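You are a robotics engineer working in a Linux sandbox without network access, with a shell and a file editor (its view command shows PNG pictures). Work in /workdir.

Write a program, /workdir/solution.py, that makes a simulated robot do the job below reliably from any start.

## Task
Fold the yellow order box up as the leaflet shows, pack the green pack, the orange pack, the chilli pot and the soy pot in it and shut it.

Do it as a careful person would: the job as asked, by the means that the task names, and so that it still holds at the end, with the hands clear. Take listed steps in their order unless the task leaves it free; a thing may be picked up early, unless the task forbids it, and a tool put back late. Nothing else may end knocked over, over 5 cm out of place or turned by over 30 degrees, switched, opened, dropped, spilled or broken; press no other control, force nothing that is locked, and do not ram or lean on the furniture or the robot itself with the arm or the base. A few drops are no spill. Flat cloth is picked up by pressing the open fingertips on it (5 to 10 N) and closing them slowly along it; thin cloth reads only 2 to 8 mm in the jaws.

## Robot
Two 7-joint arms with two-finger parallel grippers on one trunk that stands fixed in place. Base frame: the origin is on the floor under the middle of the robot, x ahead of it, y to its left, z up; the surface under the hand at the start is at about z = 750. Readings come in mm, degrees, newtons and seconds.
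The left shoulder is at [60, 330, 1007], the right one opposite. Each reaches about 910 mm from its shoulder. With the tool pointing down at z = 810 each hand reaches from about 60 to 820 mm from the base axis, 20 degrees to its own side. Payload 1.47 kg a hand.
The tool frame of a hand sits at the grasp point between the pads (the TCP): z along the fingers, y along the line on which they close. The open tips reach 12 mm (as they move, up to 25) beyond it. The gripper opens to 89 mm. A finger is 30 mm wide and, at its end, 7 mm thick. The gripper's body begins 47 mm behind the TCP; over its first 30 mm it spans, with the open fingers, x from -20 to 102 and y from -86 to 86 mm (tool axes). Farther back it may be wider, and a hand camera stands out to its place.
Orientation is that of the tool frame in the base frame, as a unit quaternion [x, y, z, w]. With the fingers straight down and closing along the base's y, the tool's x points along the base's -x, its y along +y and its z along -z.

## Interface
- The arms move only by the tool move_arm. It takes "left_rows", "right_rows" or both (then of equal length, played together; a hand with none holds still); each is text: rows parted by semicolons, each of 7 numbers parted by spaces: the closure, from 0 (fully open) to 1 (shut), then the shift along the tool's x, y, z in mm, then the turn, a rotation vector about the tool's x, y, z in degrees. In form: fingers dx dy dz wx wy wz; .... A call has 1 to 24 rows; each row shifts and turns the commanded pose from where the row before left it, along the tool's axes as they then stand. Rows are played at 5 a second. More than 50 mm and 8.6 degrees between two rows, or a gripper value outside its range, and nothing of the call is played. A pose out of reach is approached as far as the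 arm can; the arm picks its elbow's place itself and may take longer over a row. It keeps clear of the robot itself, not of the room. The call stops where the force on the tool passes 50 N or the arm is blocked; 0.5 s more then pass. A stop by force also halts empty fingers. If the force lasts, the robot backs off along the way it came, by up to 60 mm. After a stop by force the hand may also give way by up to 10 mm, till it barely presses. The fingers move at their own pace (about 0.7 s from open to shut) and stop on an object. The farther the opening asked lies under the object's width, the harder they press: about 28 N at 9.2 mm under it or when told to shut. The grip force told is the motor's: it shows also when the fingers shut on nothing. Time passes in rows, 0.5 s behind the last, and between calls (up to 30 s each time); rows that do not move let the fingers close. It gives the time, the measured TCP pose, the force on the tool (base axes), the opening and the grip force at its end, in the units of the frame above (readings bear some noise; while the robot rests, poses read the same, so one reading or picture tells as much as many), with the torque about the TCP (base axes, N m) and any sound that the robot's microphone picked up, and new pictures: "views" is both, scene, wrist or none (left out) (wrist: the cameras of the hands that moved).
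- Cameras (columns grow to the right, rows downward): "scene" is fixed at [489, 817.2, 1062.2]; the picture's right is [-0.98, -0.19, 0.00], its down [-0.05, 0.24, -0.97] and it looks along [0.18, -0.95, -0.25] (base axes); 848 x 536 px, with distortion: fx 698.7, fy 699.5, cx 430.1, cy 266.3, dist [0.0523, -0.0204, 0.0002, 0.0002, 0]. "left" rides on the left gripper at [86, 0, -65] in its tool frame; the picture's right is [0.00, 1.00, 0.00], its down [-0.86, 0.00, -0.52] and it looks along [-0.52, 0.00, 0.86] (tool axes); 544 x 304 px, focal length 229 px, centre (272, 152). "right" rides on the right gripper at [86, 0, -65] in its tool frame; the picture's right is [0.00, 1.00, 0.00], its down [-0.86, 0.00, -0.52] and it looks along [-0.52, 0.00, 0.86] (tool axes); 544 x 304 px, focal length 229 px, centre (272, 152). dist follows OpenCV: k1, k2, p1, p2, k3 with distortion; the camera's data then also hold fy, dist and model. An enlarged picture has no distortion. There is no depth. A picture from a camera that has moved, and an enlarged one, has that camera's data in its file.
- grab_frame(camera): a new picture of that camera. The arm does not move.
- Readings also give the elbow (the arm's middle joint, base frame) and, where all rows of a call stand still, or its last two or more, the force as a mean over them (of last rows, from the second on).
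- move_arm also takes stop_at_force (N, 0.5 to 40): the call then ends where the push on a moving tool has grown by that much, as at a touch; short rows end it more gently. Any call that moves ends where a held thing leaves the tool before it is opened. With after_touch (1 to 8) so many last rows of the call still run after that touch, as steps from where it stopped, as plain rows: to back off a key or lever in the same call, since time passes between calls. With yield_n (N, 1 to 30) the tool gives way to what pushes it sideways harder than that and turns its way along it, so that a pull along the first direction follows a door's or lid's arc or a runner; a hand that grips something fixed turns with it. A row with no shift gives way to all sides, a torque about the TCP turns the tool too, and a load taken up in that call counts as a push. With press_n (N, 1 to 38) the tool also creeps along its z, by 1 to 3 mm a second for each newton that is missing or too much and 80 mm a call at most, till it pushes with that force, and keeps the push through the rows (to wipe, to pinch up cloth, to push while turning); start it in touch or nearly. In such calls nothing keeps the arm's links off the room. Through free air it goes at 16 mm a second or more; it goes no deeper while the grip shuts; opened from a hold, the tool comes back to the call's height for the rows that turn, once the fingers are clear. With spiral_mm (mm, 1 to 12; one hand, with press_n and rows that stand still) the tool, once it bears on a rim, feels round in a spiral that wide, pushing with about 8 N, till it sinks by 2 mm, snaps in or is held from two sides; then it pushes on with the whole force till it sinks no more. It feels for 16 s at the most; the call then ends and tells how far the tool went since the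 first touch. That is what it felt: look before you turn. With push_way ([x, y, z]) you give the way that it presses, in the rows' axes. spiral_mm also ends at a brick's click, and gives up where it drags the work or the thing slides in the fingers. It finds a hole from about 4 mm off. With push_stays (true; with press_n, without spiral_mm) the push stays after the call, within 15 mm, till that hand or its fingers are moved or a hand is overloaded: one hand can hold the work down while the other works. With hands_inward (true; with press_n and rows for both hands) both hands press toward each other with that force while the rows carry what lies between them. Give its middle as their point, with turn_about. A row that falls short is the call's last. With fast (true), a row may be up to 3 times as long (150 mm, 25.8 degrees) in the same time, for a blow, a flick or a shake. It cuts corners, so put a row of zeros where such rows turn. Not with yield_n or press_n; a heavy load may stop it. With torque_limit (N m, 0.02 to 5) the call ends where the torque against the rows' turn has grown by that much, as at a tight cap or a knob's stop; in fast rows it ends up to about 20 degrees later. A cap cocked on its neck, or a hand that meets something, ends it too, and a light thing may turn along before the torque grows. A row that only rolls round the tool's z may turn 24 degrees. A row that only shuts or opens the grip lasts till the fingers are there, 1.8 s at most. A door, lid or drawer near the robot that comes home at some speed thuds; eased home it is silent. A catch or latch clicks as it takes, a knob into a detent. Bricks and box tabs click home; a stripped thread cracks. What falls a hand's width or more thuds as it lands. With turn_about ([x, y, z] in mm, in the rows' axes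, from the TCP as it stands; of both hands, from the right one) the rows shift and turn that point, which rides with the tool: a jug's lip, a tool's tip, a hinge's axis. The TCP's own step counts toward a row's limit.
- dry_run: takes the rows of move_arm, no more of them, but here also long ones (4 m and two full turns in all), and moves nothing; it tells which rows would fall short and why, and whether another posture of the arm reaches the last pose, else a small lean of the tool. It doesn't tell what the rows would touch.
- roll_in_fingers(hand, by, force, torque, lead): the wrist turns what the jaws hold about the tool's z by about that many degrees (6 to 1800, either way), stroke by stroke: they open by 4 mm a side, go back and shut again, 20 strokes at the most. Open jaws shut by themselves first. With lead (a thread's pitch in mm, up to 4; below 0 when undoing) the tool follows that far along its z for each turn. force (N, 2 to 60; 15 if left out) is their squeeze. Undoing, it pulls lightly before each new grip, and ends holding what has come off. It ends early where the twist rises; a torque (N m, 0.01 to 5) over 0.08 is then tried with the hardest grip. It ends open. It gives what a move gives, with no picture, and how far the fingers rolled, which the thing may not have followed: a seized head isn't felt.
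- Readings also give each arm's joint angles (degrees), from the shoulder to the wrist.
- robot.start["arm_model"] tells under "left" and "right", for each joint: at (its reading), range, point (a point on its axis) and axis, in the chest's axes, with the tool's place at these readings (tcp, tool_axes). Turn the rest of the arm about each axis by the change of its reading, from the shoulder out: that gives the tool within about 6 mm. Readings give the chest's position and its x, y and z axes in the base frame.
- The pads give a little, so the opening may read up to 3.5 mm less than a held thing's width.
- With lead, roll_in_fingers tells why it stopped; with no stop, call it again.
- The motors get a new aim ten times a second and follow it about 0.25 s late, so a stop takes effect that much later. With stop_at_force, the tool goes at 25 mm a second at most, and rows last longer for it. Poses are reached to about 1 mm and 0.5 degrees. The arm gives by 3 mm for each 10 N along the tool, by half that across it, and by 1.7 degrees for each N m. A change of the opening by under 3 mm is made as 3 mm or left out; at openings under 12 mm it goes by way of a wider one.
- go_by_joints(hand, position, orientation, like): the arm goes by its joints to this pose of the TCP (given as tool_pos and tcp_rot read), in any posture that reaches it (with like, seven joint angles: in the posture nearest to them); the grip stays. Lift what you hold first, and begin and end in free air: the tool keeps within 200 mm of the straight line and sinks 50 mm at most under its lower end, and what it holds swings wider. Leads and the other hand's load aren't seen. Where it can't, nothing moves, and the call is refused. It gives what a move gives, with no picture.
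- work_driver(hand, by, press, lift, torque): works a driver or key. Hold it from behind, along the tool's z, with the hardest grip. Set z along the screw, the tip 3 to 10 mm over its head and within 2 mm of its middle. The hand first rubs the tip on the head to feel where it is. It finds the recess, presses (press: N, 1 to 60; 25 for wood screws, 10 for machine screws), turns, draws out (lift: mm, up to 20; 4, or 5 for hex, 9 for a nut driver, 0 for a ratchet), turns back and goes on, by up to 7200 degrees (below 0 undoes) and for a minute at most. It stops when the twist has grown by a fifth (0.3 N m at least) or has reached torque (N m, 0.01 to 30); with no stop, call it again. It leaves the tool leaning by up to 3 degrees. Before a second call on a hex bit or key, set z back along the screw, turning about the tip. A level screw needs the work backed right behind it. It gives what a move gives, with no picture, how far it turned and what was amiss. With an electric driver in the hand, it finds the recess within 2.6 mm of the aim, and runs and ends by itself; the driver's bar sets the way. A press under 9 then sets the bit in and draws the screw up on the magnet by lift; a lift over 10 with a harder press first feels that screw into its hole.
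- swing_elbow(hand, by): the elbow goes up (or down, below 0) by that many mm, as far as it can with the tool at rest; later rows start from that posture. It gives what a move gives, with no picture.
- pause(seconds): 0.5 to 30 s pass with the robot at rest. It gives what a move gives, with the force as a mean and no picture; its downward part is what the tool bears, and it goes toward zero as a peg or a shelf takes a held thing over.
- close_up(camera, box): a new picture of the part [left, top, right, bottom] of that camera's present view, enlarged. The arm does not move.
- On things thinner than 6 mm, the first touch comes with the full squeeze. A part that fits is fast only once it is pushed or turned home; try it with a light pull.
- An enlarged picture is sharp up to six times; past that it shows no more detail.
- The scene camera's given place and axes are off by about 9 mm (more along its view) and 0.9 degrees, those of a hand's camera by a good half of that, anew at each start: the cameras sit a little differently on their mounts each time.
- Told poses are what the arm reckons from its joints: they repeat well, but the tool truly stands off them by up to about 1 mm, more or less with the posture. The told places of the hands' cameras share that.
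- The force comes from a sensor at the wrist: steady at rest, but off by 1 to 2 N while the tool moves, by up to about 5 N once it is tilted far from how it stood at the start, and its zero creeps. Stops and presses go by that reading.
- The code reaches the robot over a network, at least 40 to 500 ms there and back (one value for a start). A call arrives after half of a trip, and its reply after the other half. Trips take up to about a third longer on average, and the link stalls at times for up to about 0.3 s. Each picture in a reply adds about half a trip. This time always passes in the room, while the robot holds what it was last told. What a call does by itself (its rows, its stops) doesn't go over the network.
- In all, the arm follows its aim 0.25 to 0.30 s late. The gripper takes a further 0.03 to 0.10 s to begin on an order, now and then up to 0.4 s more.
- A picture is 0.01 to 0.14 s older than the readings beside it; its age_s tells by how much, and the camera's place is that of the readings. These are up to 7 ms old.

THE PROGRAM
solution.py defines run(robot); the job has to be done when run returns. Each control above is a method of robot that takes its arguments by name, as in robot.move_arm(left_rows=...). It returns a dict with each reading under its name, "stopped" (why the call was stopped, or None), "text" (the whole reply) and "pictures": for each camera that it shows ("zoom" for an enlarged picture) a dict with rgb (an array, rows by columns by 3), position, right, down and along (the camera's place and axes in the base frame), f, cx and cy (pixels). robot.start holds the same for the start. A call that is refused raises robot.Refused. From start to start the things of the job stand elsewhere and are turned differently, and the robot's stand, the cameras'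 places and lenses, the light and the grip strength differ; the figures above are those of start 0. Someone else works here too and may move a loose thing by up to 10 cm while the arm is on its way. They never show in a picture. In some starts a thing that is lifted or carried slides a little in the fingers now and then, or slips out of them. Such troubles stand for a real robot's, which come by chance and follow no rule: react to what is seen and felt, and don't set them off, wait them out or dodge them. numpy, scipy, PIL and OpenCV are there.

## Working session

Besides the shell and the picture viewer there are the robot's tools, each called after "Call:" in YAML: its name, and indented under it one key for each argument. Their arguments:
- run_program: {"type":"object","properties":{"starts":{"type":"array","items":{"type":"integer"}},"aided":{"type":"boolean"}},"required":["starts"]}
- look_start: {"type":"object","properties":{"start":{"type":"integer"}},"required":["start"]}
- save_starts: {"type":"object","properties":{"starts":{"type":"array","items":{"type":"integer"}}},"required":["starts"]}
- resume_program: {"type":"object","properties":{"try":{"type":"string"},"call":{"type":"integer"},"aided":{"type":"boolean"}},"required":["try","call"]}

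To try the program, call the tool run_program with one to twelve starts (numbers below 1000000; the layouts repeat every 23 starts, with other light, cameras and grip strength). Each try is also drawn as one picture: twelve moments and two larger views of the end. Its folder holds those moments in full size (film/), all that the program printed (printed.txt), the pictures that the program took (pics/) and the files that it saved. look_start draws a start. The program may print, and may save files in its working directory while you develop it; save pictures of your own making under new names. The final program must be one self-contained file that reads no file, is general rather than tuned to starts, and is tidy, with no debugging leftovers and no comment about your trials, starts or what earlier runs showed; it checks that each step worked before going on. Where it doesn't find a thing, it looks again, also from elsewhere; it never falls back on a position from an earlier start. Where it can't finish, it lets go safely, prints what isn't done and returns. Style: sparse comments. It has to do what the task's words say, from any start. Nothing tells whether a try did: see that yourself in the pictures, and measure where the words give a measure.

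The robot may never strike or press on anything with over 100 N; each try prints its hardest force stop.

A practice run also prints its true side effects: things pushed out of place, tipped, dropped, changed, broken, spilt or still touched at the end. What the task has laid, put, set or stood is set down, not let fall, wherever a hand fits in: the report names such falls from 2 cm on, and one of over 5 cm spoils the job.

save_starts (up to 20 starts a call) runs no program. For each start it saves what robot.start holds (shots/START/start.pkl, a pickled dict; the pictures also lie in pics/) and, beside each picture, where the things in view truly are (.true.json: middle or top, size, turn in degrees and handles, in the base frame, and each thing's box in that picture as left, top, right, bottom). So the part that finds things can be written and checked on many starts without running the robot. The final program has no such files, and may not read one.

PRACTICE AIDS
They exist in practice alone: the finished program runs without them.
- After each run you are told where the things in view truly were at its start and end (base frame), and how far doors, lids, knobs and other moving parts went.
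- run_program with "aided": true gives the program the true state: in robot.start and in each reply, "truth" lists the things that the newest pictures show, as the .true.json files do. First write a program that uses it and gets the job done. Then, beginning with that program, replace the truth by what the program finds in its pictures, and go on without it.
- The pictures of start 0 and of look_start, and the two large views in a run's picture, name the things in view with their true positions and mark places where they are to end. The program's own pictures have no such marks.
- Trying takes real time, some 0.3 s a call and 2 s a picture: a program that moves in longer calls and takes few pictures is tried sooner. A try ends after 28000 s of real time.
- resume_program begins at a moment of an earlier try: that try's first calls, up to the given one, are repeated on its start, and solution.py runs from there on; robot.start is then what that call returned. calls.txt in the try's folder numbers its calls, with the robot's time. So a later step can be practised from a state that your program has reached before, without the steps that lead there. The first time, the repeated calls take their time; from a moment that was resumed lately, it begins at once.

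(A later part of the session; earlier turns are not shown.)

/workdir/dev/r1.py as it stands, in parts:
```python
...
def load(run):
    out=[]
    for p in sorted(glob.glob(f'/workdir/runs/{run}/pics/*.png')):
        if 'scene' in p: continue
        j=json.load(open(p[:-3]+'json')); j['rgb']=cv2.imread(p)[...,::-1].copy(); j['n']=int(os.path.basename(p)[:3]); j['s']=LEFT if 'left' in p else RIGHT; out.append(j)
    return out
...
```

```bash
cd /workdir; python3 - <<'E'
import glob,cv2,numpy as np,os
for r in ('061_start182','061_start180'):
    print(r,[os.path.basename(p)[:5] for p in sorted(glob.glob(f'runs/{r}/pics/*.png'))][:75])
E
grep -n grab_frame runs/061_start182/calls.txt | cut -d: -f2 | cut -d' ' -f1 | tr '\n' ' '; echo; sed -n 365,420p runs/061_start182/calls.txt | tr '\n' ';'; echo;  grep -n grab_frame runs/061_start180/calls.txt | cut -d: -f2 | cut -d' ' -f1 | head -50 | tr '\n' ' '
```

```text
061_start182 ['000_l', '000_r', '000_s', '010_l', '011_r', '024_l', '025_r', '029_l', '030_r', '040_l', '041_r', '060_l', '072_r', '082_r', '097_l', '098_r', '105_l', '106_r', '117_l', '118_r', '129_l', '130_r', '155_l', '156_r', '173_l', '200_l', '201_r', '212_l', '213_r', '223_l', '224_r', '261_l', '262_r', '316_l', '317_r', '320_l', '334_l', '335_r', '338_r', '352_l', '353_r', '363_l', '381_l', '382_r', '385_r', '400_l', '401_r', '405_l', '406_r', '414_l', '415_r', '422_l', '423_r', '431_l', '432_r', '435_r', '447_l', '448_r', '451_r', '468_l', '469_r', '481_l', '482_r', '512_l', '513_r', '526_l', '527_r']
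061_start180 ['000_l', '000_r', '000_s', '008_l', '009_r', '022_l', '023_r', '027_l', '028_r', '035_l', '036_r', '058_l', '069_l', '085_l', '086_r', '095_l', '096_r', '1005_', '1007_', '1012_', '1013_', '1024_', '1025_', '1027_', '1029_', '1031_', '1037_', '1038_', '1048_', '1050_', '1055_', '1056_', '1066_', '1068_', '1073_', '1074_', '1085_', '1087_', '1092_', '1093_', '1103_', '1105_', '110_l', '1110_', '1111_', '111_r', '1122_', '1123_', '1125_', '1127_', '1129_', '1134_', '1135_', '1146_', '1148_', '1153_', '1154_', '1164_', '1166_', '1171_', '1172_', '1182_', '1184_', '1189_', '1190_', '1201_', '1203_', '1208_', '1209_', '1220_', '1221_', '124_l', '125_r', '151_l', '152_r']
7 8 17 18 21 22 29 30 43 53 62 74 75 80 81 91 92 101 102 124 125 140 165 166 176 177 186 187 220 221 271 272 275 288 289 292 305 306 315 332 333 336 350 351 355 356 363 364 371 372 379 380 383 395 396 399 415 416 427 428 456 457 470 471 
365 917.4 s move_arm;366 919.0 s move_arm;367 920.0 s move_arm;368 921.2 s move_arm;369 923.6 s move_arm;370 928.8 s move_arm;371 928.9 s grab_frame;372 929.0 s grab_frame;373 940.7 s move_arm;374 942.4 s move_arm;375 943.4 s move_arm;376 944.6 s move_arm;377 947.1 s move_arm;378 952.3 s move_arm;379 952.3 s grab_frame;380 952.5 s grab_frame;381 964.2 s move_arm;382 965.7 s move_arm;383 965.8 s grab_frame;384 968.5 s move_arm;385 970.5 s move_arm;386 971.5 s move_arm;387 973.1 s move_arm;388 978.7 s move_arm;389 980.5 s move_arm;390 981.6 s move_arm;391 984.6 s move_arm;392 989.4 s move_arm;393 990.7 s go_by_joints;394 992.1 s move_arm;395 992.2 s grab_frame;396 992.3 s grab_frame;397 997.9 s move_arm;398 999.9 s move_arm;399 1000.0 s grab_frame;400 1002.6 s move_arm;401 1004.6 s move_arm;402 1005.6 s move_arm;403 1007.4 s move_arm;404 1012.9 s move_arm;405 1014.7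 s move_arm;406 1016.3 s move_arm;407 1018.8 s move_arm;408 1019.6 s move_arm;409 1022.6 s move_arm;410 1025.6 s move_arm;411 1031.0 s move_arm;412 1034.8 s move_arm;413 1035.9 s go_by_joints;414 1037.2 s move_arm;415 1037.2 s grab_frame;416 1037.3 s grab_frame;417 1057.6 s move_arm;418 1061.4 s move_arm;419 1064.2 s move_arm;420 1066.2 s move_arm;
6 7 16 17 20 21 26 27 42 51 63 64 71 72 84 85 96 97 120 121 136 160 161 194 195 241 242 244 255 256 258 260 263 275 276 278 292 293 295 297 302 304 309 310 320 322 327 328 338 340 
```

View /workdir/runs/061_start182/film.png

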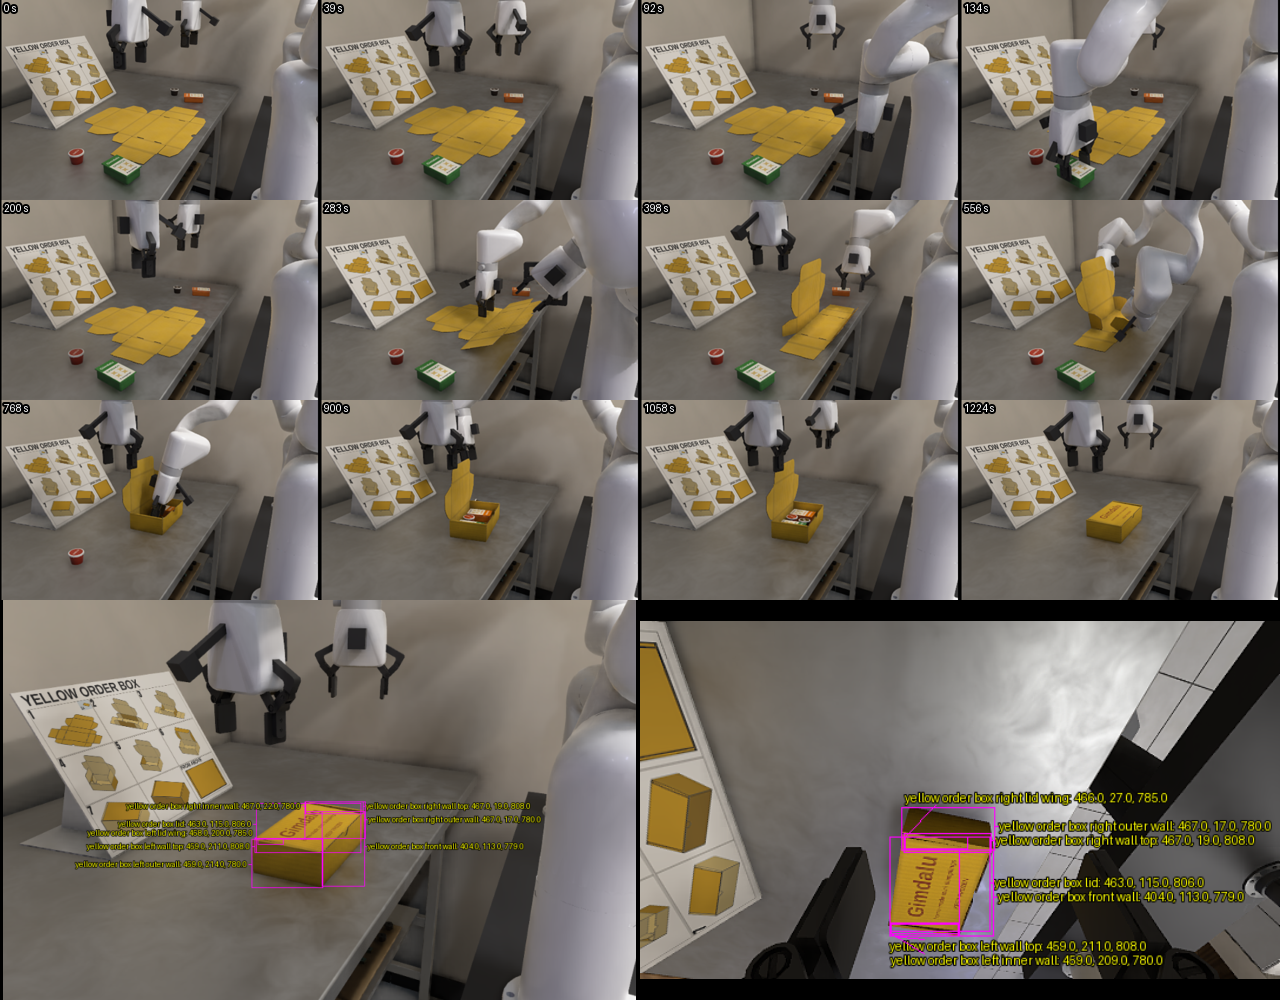

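```bash
cd /workdir && python3 - <<'E'
import glob,cv2,numpy as np,os,json
def sheet(r,ns,out):
    T=[]
    for n in ns:
        p=glob.glob(f'runs/{r}/pics/{n:03d}_*.png')[0]; j=json.load(open(p[:-3]+'json'))
        print(n,np.round(j['position']),np.round(j['along'],2))
        im=cv2.resize(cv2.imread(p),None,fx=.8,fy=.8); cv2.putText(im,os.path.basename(p),(4,18),0,.6,(255,0,0),2); T.append(im)
    while len(T)%3: T.append(0*T[0])
    cv2.imwrite(out,np.vstack([np.hstack(T[i:i+3]) for i in range(0,len(T),3)]))
sheet('061_start182',[382,385,401,406,415,423,432,435,448,451,469,468],'tmp/a182.png')
ns=sorted(int(os.path.basename(p).split('_')[0]) for p in glob.glob('runs/061_start180/pics/*right.png')); print(ns[:32])
E
sed -n 333,366p runs/061_start182/calls.txt | tr '\n' ';'
```

```text
382 [ 524. -220. 1066.] [-0.13  0.5  -0.86]
385 [ 562. -185.  881.] [-0.09 -0.73 -0.68]
401 [ 524. -219. 1066.] [-0.13  0.5  -0.86]
406 [ 524. -218. 1066.] [-0.14  0.5  -0.86]
415 [ 507. -200. 1070.] [-0.13  0.48 -0.87]
423 [ 507. -200. 1070.] [-0.13  0.48 -0.87]
432 [ 508. -199. 1071.] [-0.12  0.48 -0.87]
435 [648. -30. 881.] [-0.72 -0.13 -0.68]
448 [ 508. -201. 1067.] [-0.13  0.5  -0.86]
451 [511. -69. 881.] [-0.12 -0.72 -0.68]
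469 [ 497. -202. 1065.] [-0.14  0.5  -0.85]
468 [ 496.  364. 1066.] [-0.13 -0.5  -0.86]
[0, 9, 23, 28, 36, 86, 96, 111, 125, 152, 197, 235, 286, 301, 322, 324, 340, 342, 344, 349, 352, 358, 369, 371, 377, 388, 390, 396, 407, 409, 415, 428]
333 825.3 s grab_frame;334 830.9 s move_arm;335 832.9 s move_arm;336 832.9 s grab_frame;337 834.2 s move_arm;338 836.3 s move_arm;339 837.3 s move_arm;340 838.9 s move_arm;341 844.3 s move_arm;342 845.6 s move_arm;343 847.3 s move_arm;344 848.1 s move_arm;345 849.9 s move_arm;346 855.3 s move_arm;347 859.1 s move_arm;348 860.3 s go_by_joints;349 861.7 s move_arm;350 861.8 s grab_frame;351 861.9 s grab_frame;352 874.1 s move_arm;353 876.5 s move_arm;354 881.6 s move_arm;355 881.6 s grab_frame;356 881.8 s grab_frame;357 894.0 s move_arm;358 895.5 s move_arm;359 896.6 s move_arm;360 897.8 s move_arm;361 900.4 s move_arm;362 905.6 s move_arm;363 905.6 s grab_frame;364 905.8 s grab_frame;365 917.4 s move_arm;366 919.0 s move_arm;
```

View /workdir/tmp/a182.png

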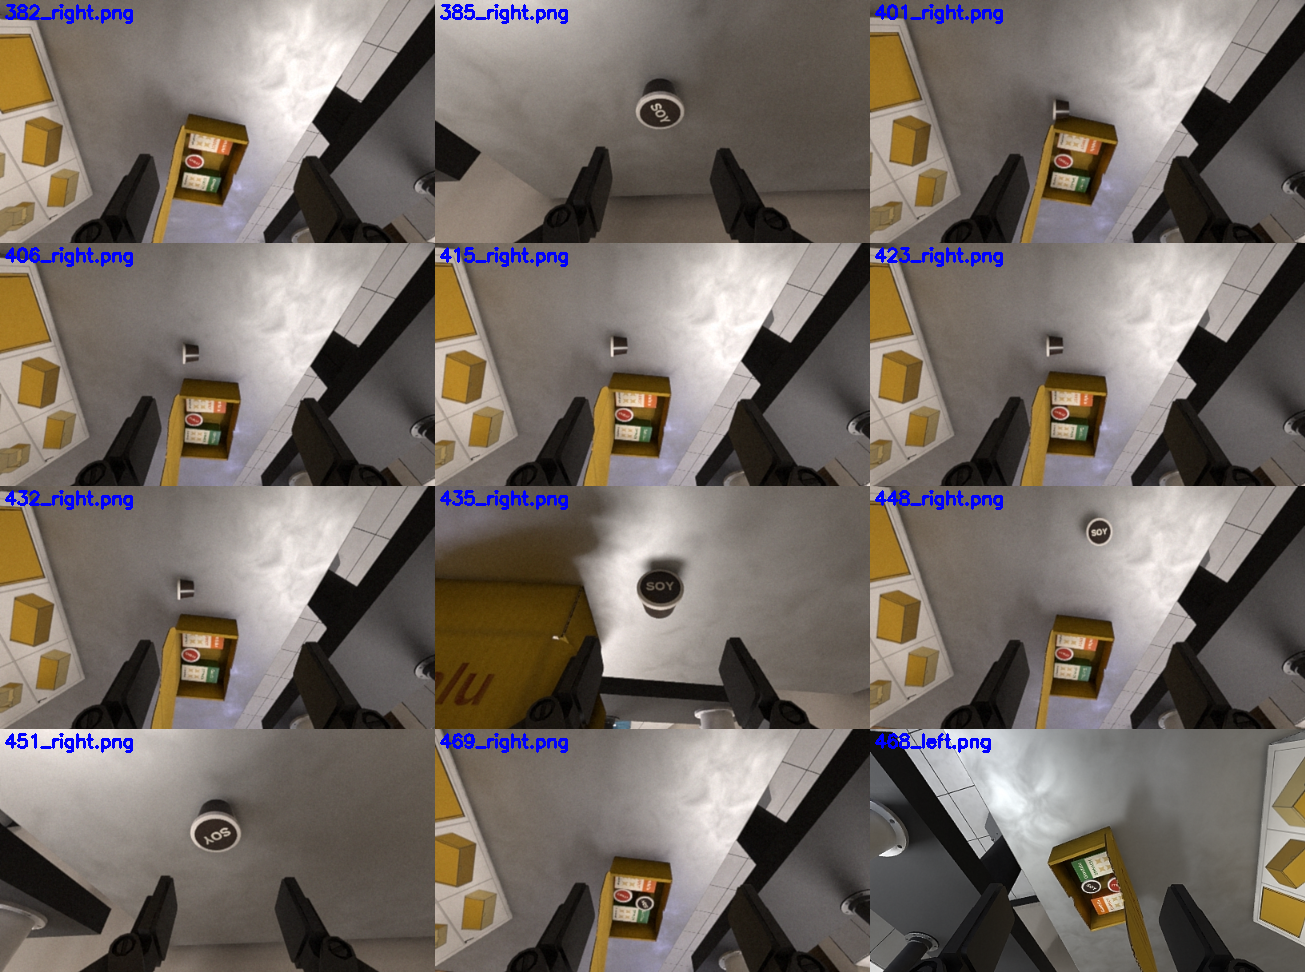

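```bash
cd /workdir && sed -n '/^def find_item/,$p' dev/see.py | head -150; grep -n "^def \|^class " dev/see.py; cat dev/x2.py; sed -n 1,25p dev/sim.py | cut -c1-200; grep -n "def " dev/sim.py; ls dev
```

```text
def find_item(view, name, around, half, sides=True):
    """Score and place of the item's best match within `half` of a point; in the box its sides do not show."""
    def best(places, turns, half, step):
        matches = [match_item(view, name, Place(*place.origin, place.yaw + by), half, step, sides)
                   for place in places for by in (turns if pack else [0])]
        return max(matches, key=lambda match: match[0])
    pack = is_pack(name)
    rough = [match_item(view, name, Place(*around, yaw), half, 3 if pack else 2.5, False) for yaw in range(0, 360, 20 if pack else 360)]
    _, place = best([place for _, place in sorted(rough, key=lambda match: -match[0])[:8]], (-7, 0, 7), 10 if pack else 24, 2)
    return best([place], range(-6, 7, 2), 4, 1)


def pot_masks(eye, tilt, step):
    """A tipped pot as seen in the plane of an upright one's top: its coloured parts, its white ones and a margin."""
    R, middle = turn([-tilt, 0, 0]), np.array([0, -6, 17.5] if tilt == ON_SIDE else [0, 0, 14.5])
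    ring, n = np.array([[cosd(a), sind(a), 0] for a in range(0, 360, 15)]), 2 * int(50 // step) + 1

    def covered(*discs):
        rays = np.vstack([radius * ring + [0, 0, height] for radius, height in discs]) @ R.T + middle - eye
        at = (eye[:2] + rays[:, :2] * (ITEM_TOP - eye[2]) / rays[:, 2:]) * 3 / step + 3 * n // 2
        return cv2.fillConvexPoly(np.zeros((3 * n, 3 * n), np.uint8), cv2.convexHull(np.int32(np.round(at[:, ::-1]))), 1) > 0
    cup, lid = covered((13, -14.5), (18, 11.5)), covered((20, 11.5), (20, 14.5))
    ink = cup & ~lid | covered((16.3, 14.5)) if (eye - middle) @ R[:, 2] > 13 else cup
    masks = ink, lid & ~ink, covered((18, -19.5), (25, 19.5)) & ~cup & ~lid
    return [cv2.resize(np.float32(mask), (n, n), interpolation=cv2.INTER_AREA) / max(mask.sum() / 9, 1) for mask in masks]


def find_fallen_pot(views, name, areas, edge):
    """Score and place of a pot that may lie any way up, in one of the areas (point, radius) and behind the table's edge."""
    def features(view):
        r, g, b = cv2.split(view.rgb)
        top, low, table = np.maximum(r, g) + 1, view.rgb.min(axis=2), np.median(g[view.hidden == 0])
        if name == 'chilli pot':
            own = 3.5 * (r - g - 1.5 * np.maximum(g - b, 0)) / (r + 20)
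        else:
            own = np.minimum(2.2 - 2.4 * top / table, 4 * low / top - 1.2)
        return np.clip(cv2.merge([own, low / 190, np.ones_like(r)]), 0, 1) * (view.hidden == 0)[..., None]

    def match(place, half, step):
        grid, scores = plane(place, ITEM_TOP, half + 40, step), []
        for view, image in zip(views, images):
            eye = np.asarray(view.picture['position'])
            ink, lid, margin = pot_masks(place.local(eye), place.tilt, step)
            own, white, seen = cv2.split(pick(image, view.project(grid)))
            own *= edge.local(eye + (grid - eye) * (eye[2] - edge.origin[2]) / (eye[2] - grid[..., 2:]))[..., 1] > 3
            fit = cv2.filter2D(own, -1, ink - 0.7 * margin - 0.3 * lid) + cv2.filter2D(white, -1, 0.6 * lid - 0.3 * (ink + margin))
            scores.append(fit * (cv2.filter2D(seen, -1, margin) > 0.8))
        within = (np.linalg.norm(grid[..., :2] - place.origin[:2], axis=2) <= half) & (edge.local(grid)[..., 1] > 5)
        score = (0.6 * np.max(scores, axis=0) + 0.4 * np.sum(scores, axis=0)) * within
        i = np.unravel_index(score.argmax(), score.shape)
        return score[i], Place(*grid[i][:2], place.origin[2], place.yaw, place.tilt)

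    def best(matches, n):
        return sorted(matches, key=lambda match: -match[0])[:n]
    images = [features(view) for view in views]
    tiles = [np.add(around, [x, y, 0]) for around, half in areas for x in arc(-half, half, 70) for y in arc(-half, half, 70)
             if np.hypot(x, y) < half]
    poses = [(0, 0), (0, UPSIDE_DOWN)] + [(yaw, ON_SIDE) for yaw in range(0, 360, 20)]
    rough = best([match(Place(*tile, *pose), 50, 3) for tile in tiles for pose in poses], 30)
    return best([match(Place(*place.origin, place.yaw + by, place.tilt), 8, 1) for _, place in rough for by in (-7, 0, 7)], 1)[0]
5:def hand_parts(pose):
16:class View:
47:def pick(image, at, outside=0):
51:def plane(place, z, half, step):
57:def panel_frames(box, angles):
66:def panel_corners(box, angles):
71:def panel_edges(box, angles):
80:def find_blank(views, z):
96:class Shape:
175:def flap_angle(views, box, angles, name):
192:def item_sketch(name, step, foot):
215:def match_item(view, name, place, half, step, sides):
243:def find_item(view, name, around, half, sides=True):
255:def pot_masks(eye, tilt, step):
270:def find_fallen_pot(views, name, areas, edge):

class Inject(Dev):
    tricks = {}
    def carry_in(self, name, x, y):
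        if not self.tricks.get(name): return super().carry_in(name, x, y)
        kind = self.tricks[name].pop(0); s = self.side(name); say('INJECT', name, kind)
        at = self.take(s, name, 16)
        if kind[0] == 'wrong':
            pot = self.items[name]
            if abs(wrap(at.yaw - pot.yaw)) < 90:
                self.tricks[name].insert(0, kind)
                self.carry(s, name, self.way_to(at, self.over(s, s * 270, -15), 38)); self.set_down(s, name, 0, 20); return
        if kind[0] in ('tip', 'wrong'):
            there = Place(*self.box.world([s * 280, -15, 0]), self.box.yaw - s * 80)
            self.carry(s, name, self.way_to(at, there, 10) + [(there, 22, None, -52)]); self.set_down(s, name, 0, 20)
        else:
            _, u, v, z = kind
            way = [(self.over(s, s * max(a, u), b), c) for a, b, c in ((170, -15, 72), (u, -15, 72), (u, v, z))]
            self.carry(s, name, self.way_to(at, self.over(s, s * 270, -15), 38) + way)
            self.go(s, [self.arms.aim[s].moved(gap=ITEMS[name][0] + 10)] * 3)
            self.leave_in_box(s, name)
        self.fallen.add(name)
    def begin(self):
        a = self.arms.aim[LEFT]
        self.go(LEFT, [a.moved(gap=60)] * 3 + [a.moved([0, 0, 70], 60)], 15)
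        self.park(); self.spread()
        self.tricks = {'chilli pot': [('drop', 50, -15, 66)], 'soy pot': [('tip',), ('drop', 60, 0, 40), ('drop', 0, -25, 60)]}
        self.pack('chilli pot', 0, 28); self.mark('chilli in')
        self.pack('soy pot', 0, -19)
        for _ in range(3):
            self.attempt(self.gather)
            self.survey()
            if not all(self.seen_in_box(name) and self.stands(name) for name in ITEMS):
                raise Failed('not all four things are seen standing in the box')
            if max(abs(self.seat(name)[0]) for name in ITEMS) < 52:
                return
    def fill(self): self.begin()
    def fold_lid_flaps(self):
        super().fold_lid_flaps(); say('AGAIN'); super().fold_lid_flaps()
FIRST = 5
Job = Inject
# rough local replica of the box and two floating grippers, for checking geometry
import sys; sys.path.insert(0,'/workdir/dev')
import mujoco, copy
from lib import *
from PIL import Image
import kin
def nm(k): return k if isinstance(k,str) else NAME[k[1]]+' '+k[0]
def V(a): return ' '.join('%.6f'%v for v in np.ravel(a))
class Sim:
    class Refused(Exception): pass
    def __init__(s, x=460, y=0, yaw=-90, edge=387, keep=.55, m0=.13, mu=.9, mucard=.4, items=None):
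        s.keep, s.m0 = keep, m0; meshes=[]; s.edge=edge
        def mesh(n,pts): meshes.append(f'<mesh name="{n}" vertex="{V(np.array(pts)/1000)}"/>'); return n
        def body(k):
            par,h,ax,o=PANELS[k]; ph=PANELS[par][1] if par else (0,0); n=nm(k)
            o=np.array(o,float)-h
            if k[0]=='inner': o[:,0]*=54.5/57
            g=f'<geom name="{n}" type="mesh" mesh="{mesh(n,[(a,b,z) for a,b in o for z in (-1,1)])}" density="200" friction="{mucard}" contype="1" conaffinity="1"/>'
            kids=''.join(body(c) for c in PANELS if PANELS[c][0]==k)
            if par is None: return f'<body name="floor" pos="{x/1e3} {y/1e3} .751" euler="0 0 {yaw}"><freejoint/>{g}{kids}</body>'
            return f'<body name="{n}" pos="{V(np.r_[np.subtract(h,ph),0]/1000)}"><joint name="{n}" axis="{ax[0]} {ax[1]} 0" range="-120 178" armature="3e-6" damping="6e-4"/>{g}{kids}</body>'
        box=body('floor'); hands=''; act=''; eq=''
        def bx(n,c,h,e='0 0 0',f=.5): return f'<geom name="{n}" type="box" pos="{V(np.array(c)/1e3)}" size="{V(np.array(h)/1e3)}" euler="{e}" mass="0.01" friction="{f}" contype="{ct}" conaffinity="{ca
        def hull(n,p,f=.5): return f'<geom name="{n}" type="mesh" mesh="{mesh(n,p)}" mass="0.01" friction="{f}" contype="{ct}" conaffinity="{ca}"/>'
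        for h,(ct,ca) in zip('LR',((2,5),(4,3))):
7:def nm(k): return k if isinstance(k,str) else NAME[k[1]]+' '+k[0]
8:def V(a): return ' '.join('%.6f'%v for v in np.ravel(a))
11:    def __init__(s, x=460, y=0, yaw=-90, edge=387, keep=.55, m0=.13, mu=.9, mucard=.4, items=None):
13:        def mesh(n,pts): meshes.append(f'<mesh name="{n}" vertex="{V(np.array(pts)/1000)}"/>'); return n
14:        def body(k):
23:        def bx(n,c,h,e='0 0 0',f=.5): return f'<geom name="{n}" type="box" pos="{V(np.array(c)/1e3)}" size="{V(np.array(h)/1e3)}" euler="{e}" mass="0.01" friction="{f}" contype="{ct}" conaffinity="{ca}"/>'
24:        def hull(n,p,f=.5): return f'<geom name="{n}" type="mesh" mesh="{mesh(n,p)}" mass="0.01" friction="{f}" contype="{ct}" conaffinity="{ca}"/>'
49:    def set(s,h,p,R,gap,now=False):
58:    def creases(s):
68:    def angles(s): return {nm(k):round(float(np.degrees(s.d.qpos[a])),1) for k,a in zip(s.keys,s.qa)}
69:    def place(s):
71:    def force(s,h):
73:    def reply(s,stopped=None):
83:    def tick(s):
90:    def move_arm(s,left_rows=None,right_rows=None,views=None,stop_at_force=None,**kw):
111:    def pause(s,seconds,stopped=None):
116:    def grab_frame(s,camera): return s.reply()
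117:    def go_by_joints(s,hand,position,orientation,like):
119:    def save(s): return (copy.copy(s.d),s.m.qpos_spring.copy(),s.hi.copy(),s.lo.copy(),dict(s.latch),dict(s.cmd),dict(s.q))
120:    def load(s,t): s.d=copy.copy(t[0]); s.m.qpos_spring[:]=t[1]; s.hi,s.lo,s.latch,s.cmd=t[2].copy(),t[3].copy(),dict(t[4]),dict(t[5]); s.q=dict(t[6]); s.start=s.reply()
121:    def render(s,eye,look,f=520,w=360,h=270):
131:def sheet(frames,path,n=4):
base.py
data.py
dbg.py
e1.py
e2.py
e3.py
e4.py
e5.py
e6.py
e7.py
e8.py
e9.py
ed.py
frames.py
g1.py
g2.py
g3.py
g4.py
grip_ortho.py
job.py
k1.py
k2.py
k3.py
kfake.py
kin.py
lib.py
lint.py
old
ops.py
ops2.py
ortho.py
r1.py
see.py
sheet.py
sim.py
state.py
t1.py
t2.py
t3.py
t4.py
t5.py
t6.py
t7.py
t8.py
v1.py
v2.py
v3.py
v4.py
v5.py
v6.py
v7.py
v8.py
w1.py
w10.py
w11.py
w12.py
w2.py
w3.py
w4.py
w5.py
w6.py
w7.py
w8.py
w9.py
x1.py
x2.py
x3.py
x4.py
```

```bash
cd /workdir && sed -n 1,55p dev/see.py; sed -n 192,242p dev/see.py; sed -n 25,57p dev/sim.py | cut -c1-260; sed -n 73,135p dev/sim.py | cut -c1-220
```

```text
# ---------------------------------------------------------------- pictures

def hand_parts(pose):
    """Corners of convex parts that together cover a hand."""
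    g, r = pose.gap / 2, reach(pose.gap)
    parts = [[(a * x, b * y, z) for a in (-1, 1) for x, y, z in shape] for b in (-1, 1) for shape in (
        [(16, g, r), (16, g + 8, r), (16, g, r - 48), (16, g + 8, r - 48), (10, g + 14, r - 13), (10, g + 14, r - 48)],
        [(15, g + 2, r - 38), (15, g + 20, r - 38), (15, 0, -60), (8, g + 52, r - 62), (8, g + 52, r - 82)])]
    parts.append([(a * x, b * y, z) for a in (-1, 1) for b in (-1, 1) for x, y, z in ((25, 52, -47), (45, 50, -260))])
    parts.append([(x, b * 17, z) for b in (-1, 1) for x, z in ((75, -62), (115, -70), (115, -110), (30, -130))])
    return [np.array(part) @ pose.R.T + pose.tcp for part in parts]


class View:
    """A hand camera's picture, white-balanced, with its yellow pixels and those that the hands hide."""

    def __init__(self, s, picture, hands, mount):
        self.s, self.picture, self.hands, self.mount = s, picture, hands, mount
        rgb = picture['rgb'].astype(np.float32)
        other = [part for part in hand_parts(hands[-s]) if ((part - picture['position']) @ picture['along']).min() > 20]
        self.hidden = self.cover(hand_parts(hands[s])[:4] + other)
        self.hidden = cv2.dilate(self.hidden, np.ones((5, 5), np.uint8) if mount.any() else np.ones((21, 21), np.uint8))
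        top, low = rgb.max(axis=2), rgb.min(axis=2)
        grey = (low > 0.7 * top) & (low > 40) & (top < 245) & (self.hidden == 0)
        tint = np.median(rgb[grey] / rgb[grey][:, 1:2], axis=0) if grey.sum() > 2000 else 1
        self.rgb = (rgb / tint).astype(np.float32)
        r, g, b = cv2.split(cv2.GaussianBlur(self.rgb, (0, 0), 0.7))
        self.yellow = ((g - b > 0.45 * (g + 8)) & (g > 0.6 * r) & (g < 0.98 * r)).astype(np.float32)
        self.vote = (2 * self.yellow - 1) * (self.hidden == 0)

    def project(self, points):
        p = self.picture
        axes = np.column_stack([p['right'], p['down'], p['along']])
        q = ((points - np.asarray(p['position'])) @ axes - self.mount[:3]) @ turn(self.mount[3:] / 10)
        return q[..., :2] / np.maximum(q[..., 2:], 5) * p['f'] + [p['cx'] - 0.5, p['cy'] - 0.5]

    def cover(self, parts):
        mask = np.zeros(self.picture['rgb'].shape[:2], np.uint8)
        corners = np.round(self.project(np.vstack(parts)) * 8).astype(np.int32)
        for part in np.split(corners, np.cumsum([len(part) for part in parts])[:-1]):
            cv2.fillConvexPoly(mask, cv2.convexHull(part), 1, shift=3)
        return mask


def pick(image, at, outside=0):
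    return cv2.remap(image, at.astype(np.float32), None, cv2.INTER_LINEAR, borderValue=outside)


def plane(place, z, half, step):
    """Points of a level square round the place; the first index runs along its x."""
    g = np.arange(-(half // step), half // step + 1) * step
    return place.world(np.dstack([*np.meshgrid(g, g, indexing='ij'), np.full((len(g), len(g)), z)]))

def item_sketch(name, step, foot):
    """An item as seen in the plane of its top, where its foot appears shifted by `foot`:
    its colours, its extent, the part of its top that has its own colour, and a pack's stars and the label round them."""
    width, colour = ITEMS[name]
    n = 2 * ((np.array([27, 45] if width > 45 else [21, 21]) + np.abs(foot)) // step).astype(int) + 1
    x, y = np.meshgrid(*[(np.arange(3 * k) - 1.5 * k + 0.5) * step / 3 for k in n], indexing='ij')

    def outline(t):
        u, v = x - t * foot[0], y - t * foot[1]
        return (abs(u) < 26 - 3 * t) & (abs(v - 1) < 43.5 - 3 * t) if width > 45 else np.hypot(u, v) < 20 - 6 * t
    top, whole = outline(0), np.any([outline(t) for t in np.linspace(0, 1, 5)], axis=0)
    if width > 45:
        ink = ((y > 17.5) | (abs(x) > 24.5) | (y < -41)) + 0.35 * (abs(x) < 20) * ((abs(y - 7) < 3) * 1.0 - (abs(y - 29.5) < 3.5))
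    else:
        ink = (np.hypot(x, y) < 16.7) - 0.3 * (np.hypot(x, y) < 8)
    image = 220 + ink[..., None] * np.subtract(colour, 220)
    star = np.hypot(abs(x) - 10, abs(y + 12.7) - 8.3)
    image[(star < 5.5) & (width > 45)] = 210, 180, 110
    image[~top] = np.multiply(colour, 0.6)
    return [cv2.resize(a.astype(np.float32), (int(n[1]), int(n[0])), interpolation=cv2.INTER_AREA)
            for a in (image, whole, top * (ink > 0.9), star < 4.5, (star > 8) & (star < 12))]


def match_item(view, name, place, half, step, sides):
    """Best match of the item, turned like the place, in a square round it."""
    def mean(values, weights):
        return cv2.filter2D(values, -1, weights / weights.sum(), borderType=cv2.BORDER_CONSTANT)

    def damp_glare(rgb):
        return rgb - 0.6 * rgb.mean(axis=2, keepdims=True)
    eye = place.local(view.picture['position'])
    image, whole, ink, stars, label = item_sketch(name, step, eye[:2] * ITEM_TOP / eye[2] * sides)
    image = damp_glare(image)
    image = (image - np.average(image.reshape(-1, 3), axis=0, weights=whole.ravel())) * whole[..., None]
    grid = plane(place, ITEM_TOP, half + step * max(whole.shape) / 2, step)
    at = view.project(grid)
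    rgb = pick(view.rgb, at)
    seen = damp_glare(rgb)
    together = sum(cv2.filter2D(seen[..., c], -1, image[..., c]) for c in range(3)) / np.sqrt((image ** 2).sum() * whole.sum())
    spread = np.sqrt(np.maximum(mean((seen ** 2).sum(axis=2), whole) - (mean(seen, whole) ** 2).sum(axis=2), 0) + 40)
    own, red = np.subtract(*ITEMS[name][1][:2]), mean(rgb[..., 0] - rgb[..., 1], ink)
    fits = red / own > 0.1 if abs(own) > 50 else abs(red) < 18
    fits &= (mean(np.float32(pick(view.hidden, at, 1)), whole) < 0.1) & (mean(pick(view.yellow, at), ink) < 0.3)
    if is_pack(name):
        tan = (rgb[..., 0] - rgb[..., 2]) / (rgb.sum(axis=2) + 30)
        fits = fits * np.clip(0.6 + 12 * (mean(tan, stars) - mean(tan, label)), 0.6, 1)
    score = together / spread * fits * (np.linalg.norm(grid[..., :2] - place.origin[:2], axis=2) <= half)
    i = np.unravel_index(score.argmax(), score.shape)
    return score[i], Place(*grid[i][:2], place.origin[2], place.yaw)


        for h,(ct,ca) in zip('LR',((2,5),(4,3))):
            fs=''
            for k,q in (('a',1),('b',-1)):
                pl=[(a*xx,q*yy,zz) for a in (1,-1) for xx,zz in ((15.5,-47),(15.5,-3),(14.6,-.9),(12.5,0)) for yy in (0,6.5)]
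                fs+=f'<body name="{h}{k}"><inertial pos="0 0 0" mass=".1" diaginertia="1e-4 1e-4 1e-4"/><joint name="{h}{k}y" type="slide" axis="0 {q} 0" damping="80" armature="1"/><joint name="{h}{k}z" type="slide" axis="0 0 1" stiffness="50000" damping="300"
                act+=f'<position name="{h}{k}" joint="{h}{k}y" kp="6000" forcerange="-28 28"/>'
            eq+=f'<joint joint1="{h}ay" joint2="{h}by"/>'
            hands+=f'<body name="{h}"><inertial pos="0 0 0" mass="3" diaginertia=".01 .01 .01"/>'+''.join(f'<joint name="{h}{i}" type="slide" axis="{V(np.eye(3)[i])}" stiffness="{k}" damping="250"/>' for i,k in enumerate((6600,6600,3300)))+f'<joint name="{h}r"
            hands+=hull(f'{h} body',[(a*xx,b*yy,zz) for a in (1,-1) for b in (1,-1) for xx,yy,zz in ((24,50,-48),(27,52,-60),(38,46,-150),(38,38,-250))])+bx(f'{h} box',(-45,0,-104),(12,18,21))+bx(f'{h} cam',(96,0,-82),(14,16,14),'0 -31 0')+bx(f'{h} strut',(62,
        its=''
        for n,(ix,iy,iyaw) in (items or {}).items():
            g='type="box" size=".025 .042 .0145" mass=".08"' if 'pack' in n else 'type="cylinder" size=".02 .0145" mass=".025"'
            its+=f'<body name="{n}" pos="{ix/1e3} {iy/1e3} .7645" euler="0 0 {iyaw}"><freejoint/><geom name="{n}" {g} friction=".4"/></body>'
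        s.items=list(items or {}); ex=''.join(f'<exclude body1="floor" body2="{a} {b} ear"/>' for a in ('left','right') for b in ('front','back'))
        xml=f'''<mujoco><option timestep="0.001" integrator="implicitfast" cone="elliptic" impratio="20" noslip_iterations="2"/><default><geom solref="0.003 1" solimp="0.98 0.999 0.0005"/></default><asset>{''.join(meshes)}</asset><worldbody>
<geom name="table" type="box" pos="{edge/1e3+.35} 0 .73" size=".35 .6 .02" friction=".33" priority="1"/><geom name="stand" type="box" pos="0 0 .7" size=".18 .4 .04"/>{box}{hands.replace('<body ','<body gravcomp="1" ')}{its}</worldbody><actuator>{act}</actuator
        s.m=m=mujoco.MjModel.from_xml_string(xml); s.d=d=mujoco.MjData(m)
        s.keys=[k for k in PANELS if k!='floor']; s.j=np.array([m.joint(nm(k)).id for k in s.keys]); s.qa=m.jnt_qposadr[s.j]
        s.len=np.array([{'front':194,'back':192,'lid':181,'tuck':172}[k] if isinstance(k,str) else {'front ear':53,'back ear':53,'wing':108,'outer':120,'top':114,'inner':113}[k[0]] for k in s.keys])/194
        s.hi=np.zeros(len(s.keys)); s.lo=s.hi.copy(); s.latch={LEFT:False,RIGHT:False}
        s.cmd={h:Pose(FULL,[400,-h*200,1030],Place(0,0,0,-90).pose(h,0,0,0).R) for h in NAME}
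        for h in NAME: s.set(h,s.cmd[h].tcp,s.cmd[h].R,FULL,True)
        s.q={h:kin.track(NAME[h],[45,0,-25,125,0,60,20],s.cmd[h].tcp,s.cmd[h].R,it=30) for h in NAME}; s.qs={h:[] for h in NAME}
        s.touch={}; s.frames=[]; s.creases(); mujoco.mj_step(m,d,50); s.start=s.reply()
    def set(s,h,p,R,gap,now=False):
        m,d,H=s.m,s.d,NAME[h][0].upper(); a=m.joint(H+'0').qposadr[0]
        v=np.r_[p/1e3,Rot.from_matrix(R).as_quat(scalar_first=True)]; m.qpos_spring[a:a+7]=v
        if now: d.qpos[a:a+7]=v
        for k in 'ab':
            d.actuator(H+k).ctrl=gap/2e3 if gap>.5 else -.005; b=m.joint(H+k+'y').qposadr[0]
            if now: d.qpos[b]=gap/2e3
            m.qpos_spring[b+1]=reach(d.qpos[b]*2e3)/1e3
            if now: d.qpos[b+1]=m.qpos_spring[b+1]
    def reply(s,stopped=None):
        r={'stopped':stopped,'clock':round(s.d.time,1),'text':'','pictures':{}}
        for h,n in NAME.items():
            H=n[0].upper(); b=s.d.body(H)
            r.update({n+'_tool_pos':b.xpos*1e3,n+'_tcp_rot':b.xquat[[1,2,3,0]].copy(),n+'_force':s.force(h),n+'_opening':max(0,float(s.d.joint(H+'ay').qpos[0]*2e3)),n+'_finger_force':abs(float(s.d.actuator(H+'a').force[0
        c,yaw,tilt=s.place(); n=sum(s.latch.values()); r['heard']='click' if n>getattr(s,'nl',0) else None; s.nl=n
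        r['truth']=[{'name':'yellow order box','centre':list(c),'yaw':yaw,'tilt':tilt}]+[{'name':k,'now':v} for k,v in s.angles().items()]
        for n in s.items:
            b=s.d.body(n); R=b.xmat.reshape(3,3); r['truth'].append({'name':n,'centre':list(b.xpos*1e3),'yaw':np.degrees(np.arctan2(R[1,0],R[0,0]))})
        return r
    def tick(s):
        s.creases(); mujoco.mj_step(s.m,s.d,20); f=np.zeros(6); tot={}
        for i,g in enumerate(s.d.contact.geom):
            a,b=sorted((s.m.geom(g[0]).name,s.m.geom(g[1]).name))
            if a[0] in 'LR' or 'table' not in (a,b):
                mujoco.mj_contactForce(s.m,s.d,i,f); tot[a,b]=tot.get((a,b),0)+f[0]
        for k,v in tot.items(): s.touch[k]=max(s.touch.get(k,0),v)
    def move_arm(s,left_rows=None,right_rows=None,views=None,stop_at_force=None,**kw):
        rows={h:[np.array(r.split(),float) for r in t.split(';')] for h,t in ((LEFT,left_rows),(RIGHT,right_rows)) if t}
        f0={h:s.force(h).copy() for h in rows}; stopped=None
        for i in range(len(next(iter(rows.values())))):
            st={h:(s.cmd[h].tcp,s.cmd[h].R,s.cmd[h].gap) for h in rows}
            n=max(10,int(max(np.linalg.norm(r[i][1:4]) for r in rows.values())*2)) if stop_at_force else 10
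            for h,r in rows.items(): assert np.linalg.norm(r[i][1:4])<=50 and (np.linalg.norm(r[i][4:])<=8.6 or np.abs(r[i][4:6]).max()<.01)
            for k in range(1,n+1):
                for h,r in rows.items():
                    p,R,g=st[h]; r=r[i]; t=k/n; g2=g+t*((1-r[0])*FULL-g); R2=R@turn(r[4:]*t); p2=p+R@r[1:4]*t
                    s.cmd[h]=Pose(g2,p2+R2[:,2]*reach(g2),R2); s.set(h,p2,R2,g2)
                    if k%3==1 or k==n: s.q[h]=kin.track(NAME[h],s.q[h],p2,R2,it=3); s.qs[h].append(s.q[h])
                s.tick()
                if any(np.linalg.norm(s.force(h))>50 for h in rows): stopped='force'
                if stop_at_force and any(np.linalg.norm(s.force(h)-f0[h])>stop_at_force+.5 for h in rows) and (i or k>3): stopped='the force on the tool changed by as much as was asked'
                if stopped: break
            if stopped: break
        if stopped:
            for h in rows:
                b=s.d.body(NAME[h][0].upper()); c=s.cmd[h]; s.cmd[h]=Pose(c.gap,b.xpos*1e3+c.R[:,2]*reach(c.gap),c.R)
        return s.pause(.5,stopped)
    def pause(s,seconds,stopped=None):
        for _ in range(int(seconds*50)):
            for h,c in s.cmd.items(): s.set(h,c.tcp,c.R,c.gap)
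            s.tick()
        return s.reply(stopped)
    def grab_frame(s,camera): return s.reply()
    def go_by_joints(s,hand,position,orientation,like):
        h=LEFT if hand=='left' else RIGHT; s.q[h]=kin.track(hand,like,s.cmd[h].tcp,s.cmd[h].R,it=30); return s.reply()
    def save(s): return (copy.copy(s.d),s.m.qpos_spring.copy(),s.hi.copy(),s.lo.copy(),dict(s.latch),dict(s.cmd),dict(s.q))
    def load(s,t): s.d=copy.copy(t[0]); s.m.qpos_spring[:]=t[1]; s.hi,s.lo,s.latch,s.cmd=t[2].copy(),t[3].copy(),dict(t[4]),dict(t[5]); s.q=dict(t[6]); s.start=s.reply()
    def render(s,eye,look,f=520,w=360,h=270):
        eye=np.array(eye)/1e3; a=np.array(look)/1e3-eye; a/=np.linalg.norm(a); r=np.cross(a,[0,0,1]); r/=np.linalg.norm(r); dn=np.cross(a,r)
        u,v=np.meshgrid((np.arange(w)-w/2)/f,(np.arange(h)-h/2)/f); D=(a+u[...,None]*r+v[...,None]*dn).reshape(-1,3); D/=np.linalg.norm(D,axis=1)[:,None]
        gid=np.zeros(w*h,np.int32); dist=np.zeros(w*h); nor=np.zeros(w*h*3)
        nor=nor.reshape(-1,3); m,d=s.m,s.d
        for i in range(w*h): mujoco.mj_ray(m,d,eye,D[i],None,1,-1,gid[i:i+1],nor[i])
        col=np.array([(90,120,220) if n[0]=='L' else (220,100,100) if n[0]=='R' else (170,170,170) if n in('table','stand') else (60,180,80) if n in s.items else (250,200,50) for n in (s.m.geom(i).name for i in range(s.m
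        im=col[gid]*(.55+.45*np.abs(nor.reshape(-1,3)@[-.45,.3,.84]))[:,None]; im=im.reshape(h,w,3); G=gid.reshape(h,w)
        im[1:,1:][(G[1:,1:]!=G[:-1,1:])|(G[1:,1:]!=G[1:,:-1])]*=.4
        return im.astype(np.uint8)
def sheet(frames,path,n=4):
    frames=list(frames); frames+=[frames[0]*0]*(-len(frames)%n)
    Image.fromarray(np.vstack([np.hstack(frames[i:i+n]) for i in range(0,len(frames),n)])).save(path)
```

```bash
cd /workdir && cat > dev/m1.py <<'E'
import mujoco,numpy as np,collections
from scipy.spatial.transform import Rotation as Rot
V=lambda a:' '.join('%.5f'%v for v in np.ravel(a)/1000)
def model(pack):
    pts=[(a*(26-3*t),b*(43.5-3*t),14.5-29*t) for a in(-1,1) for b in(-1,1) for t in(0,1)] if pack else [(r*np.cos(a),r*np.sin(a),z) for a in np.radians(range(0,360,15)) for r,z in((13.5,-14.5),(20,11.5),(20,14.5))]
    B=lambda c,h:f'<geom type="box" pos="{V(c)}" size="{V(h)}"/>'
    box=B((0,0,1),(98,58,1))+B((96,0,29),(3.5,58,29))+B((-96,0,29),(3.5,58,29))+B((0,-58,29),(96,1,29))+B((0,58,110),(90,1,110))
    return mujoco.MjModel.from_xml_string(f'<mujoco><option timestep="0.001" cone="elliptic"/><default><geom friction=".5 .005 .0003" condim="6" solref=".004 1"/></default><asset><mesh name="m" vertex="{V(pts)}"/></asset><worldbody><geom type="plane" size="1 1 1"/>{box}<body><freejoint/><geom type="mesh" mesh="m" mass=".04"/></body></worldbody></mujoco>')
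rng=np.random.default_rng(0)
for pack in (1,0):
    m=model(pack)
    for u in list(range(45,185,10))+[200,240]:
        out=[]
        for k in range(5):
            d=mujoco.MjData(m); z=np.interp(u,[170,270],[72,38])
            d.qpos[:3]=np.array([u+rng.uniform(-5,5),-15,z+14.5])/1e3; d.qpos[3:]=Rot.from_rotvec(rng.normal(0,[.12,.02,.03])).as_quat(scalar_first=True); d.qvel[0]=-.1*rng.uniform(.5,1); d.qvel[3]=rng.normal(0,1.5 if pack else 4)
            mujoco.mj_step(m,d,3000); R=d.xmat[1].reshape(3,3)
            out.append('(%3d,%3d,%2d t%3d)'%(*d.qpos[:3]*1e3,np.degrees(np.arccos(np.clip(R[2,2],-1,1)))))
        print(pack,u,*out)
E
python3 dev/m1.py
```

```text
1 45 ( 33,-10,16 t  0) ( 38, -9,16 t  0) ( 37,-11,16 t  0) ( 29, -6,16 t  0) ( 36,-10,16 t  0)
1 55 ( 45, -9,16 t  0) ( 41, -4,16 t  0) ( 48, -3,16 t  0) ( 39, -4,16 t  0) ( 44,-12,16 t  0)
1 65 ( 63,-11,16 t  0) ( 56, -6,16 t  0) ( 53, -8,16 t  0) ( 60, -9,16 t  0) ( 48, -1,16 t  0)
1 75 ( 63, -3,16 t  0) ( 51, -6,26 t 84) (  6,  2,16 t179) ( 12, -1,16 t179) (  6, -3,16 t179)
1 85 ( 61, -4,26 t 84) ( 53, -5,26 t 84) ( 65,-13,26 t 84) ( 83,-18,72 t  0) ( 61, -6,26 t 84)
1 95 ( 58, -1,26 t 84) ( 94,-14,72 t  0) ( 92,-15,72 t  0) ( 70,-12,26 t 84) ( 67, -5,26 t 84)
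1 105 ( 97,-15,72 t  0) (115,-17,24 t 85) (116,-15,24 t 84) ( 98,-15,72 t  0) (117,-14,24 t 84)
1 115 (116,-15,24 t 84) (119,-15,24 t 84) (122,-15,24 t 84) (120,-14,24 t 84) (161,-23,14 t179)
1 125 (126, -3,14 t  0) (124,-15,24 t 84) (128,-17,14 t  0) (128,-17,14 t  0) (129,-17,24 t 84)
1 135 (125,-13,14 t  0) (125,-14,14 t  0) (128,-18,14 t  0) (130,-13,14 t  0) (128,-20,14 t  0)
1 145 (131,-17,14 t  0) (130,-14,14 t  0) (136,-13,14 t  0) (140,-15,14 t  0) (133,-15,14 t  0)
1 155 (145,-12,14 t  0) (139,-11,14 t  0) (139,-16,14 t  0) (143,-19,14 t  0) (143,-16,14 t  0)
1 165 (150,-12,14 t  0) (154,-16,14 t  0) (155,-16,14 t  0) (151,-16,14 t  0) (154,-18,14 t  0)
1 175 (161,-16,14 t  0) (165,-13,14 t  0) (167,-18,14 t  0) (163,-15,14 t  0) (165,-15,14 t  0)
1 200 (191,-14,14 t  0) (191,-15,14 t  0) (190,-11,14 t  0) (190,-16,14 t  0) (186,-11,14 t  0)
1 240 (230,-14,14 t  0) (226,-15,14 t  0) (229,-16,14 t  0) (232,-13,14 t  0) (231,-18,14 t  0)
0 45 ( 59,  8,18 t 76) ( 36,-21,16 t  0) ( 54, 12,18 t 76) ( 34,-24,16 t  0) ( 21,-25,18 t 76)
0 55 ( 51,-37,18 t 76) ( 31,-25,18 t 76) ( 47,-24,16 t  0) ( 46,-14,16 t  0) ( 60, 13,18 t 76)
0 65 ( 61,-20,16 t  0) ( 56, 13,18 t 76) ( 68, 13,18 t 76) ( 63, 14,18 t 76) ( 69,-32,18 t 75)
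0 75 ( 65, -6,16 t  0) ( 62,-14,16 t  0) ( 66,-16,16 t  0) ( 64,-23,16 t  0) ( 60, 13,18 t 76)
0 85 ( 58,-11,18 t 76) ( 64,-13,16 t  0) ( 63,-20,18 t 76) ( 72,  2,18 t 76) ( 67, -6,18 t 76)
0 95 ( 36,-16,16 t179) ( 74,  3,18 t 76) ( 95,-14,72 t  0) ( 70,-12,18 t 76) ( 74,-16,18 t 76)
0 105 (156,-16,14 t179) (164, -7,14 t179) ( 96,-15,72 t  0) ( 98,-17,72 t  0) (157, -8,14 t179)
0 115 (120,-19,16 t 76) (118,-50,16 t 75) (145,-45,16 t 76) (125,-18,16 t 76) (141,-69,16 t 76)
0 125 (132, 11,16 t 76) (177,-28,14 t179) (137,-12,16 t 76) (120,-25,14 t  0) (119,-16,14 t  0)
0 135 (130,-12,14 t  0) (130,-24,16 t 76) (128,-42,16 t 76) (127, 14,16 t 76) (123,-24,14 t  0)
0 145 (127, -1,16 t 76) (129,-41,16 t 76) (134,-25,14 t  0) (153,-35,16 t 76) (141,-44,16 t 76)
0 155 (153, 14,16 t 76) (155, 16,16 t 76) (156,-40,16 t 76) (143,-16,14 t  0) (150,-15,14 t  0)
0 165 (170,-41,16 t 76) (160, 14,16 t 76) (175, 14,16 t 76) (159, 15,16 t 76) (157,-15,14 t  0)
0 175 (171,-15,14 t  0) (182,-36,16 t 76) (169,-16,14 t  0) (169, -7,14 t  0) (148, -7,16 t 76)
0 200 (204,-41,16 t 76) (191,-15,14 t  0) (195,-19,14 t  0) (204,-41,16 t 76) (194,-25,14 t  0)
0 240 (248,-43,16 t 76) (234,-24,14 t  0) (232,-25,14 t  0) (226, 13,16 t 76) (240,-42,16 t 76)
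```

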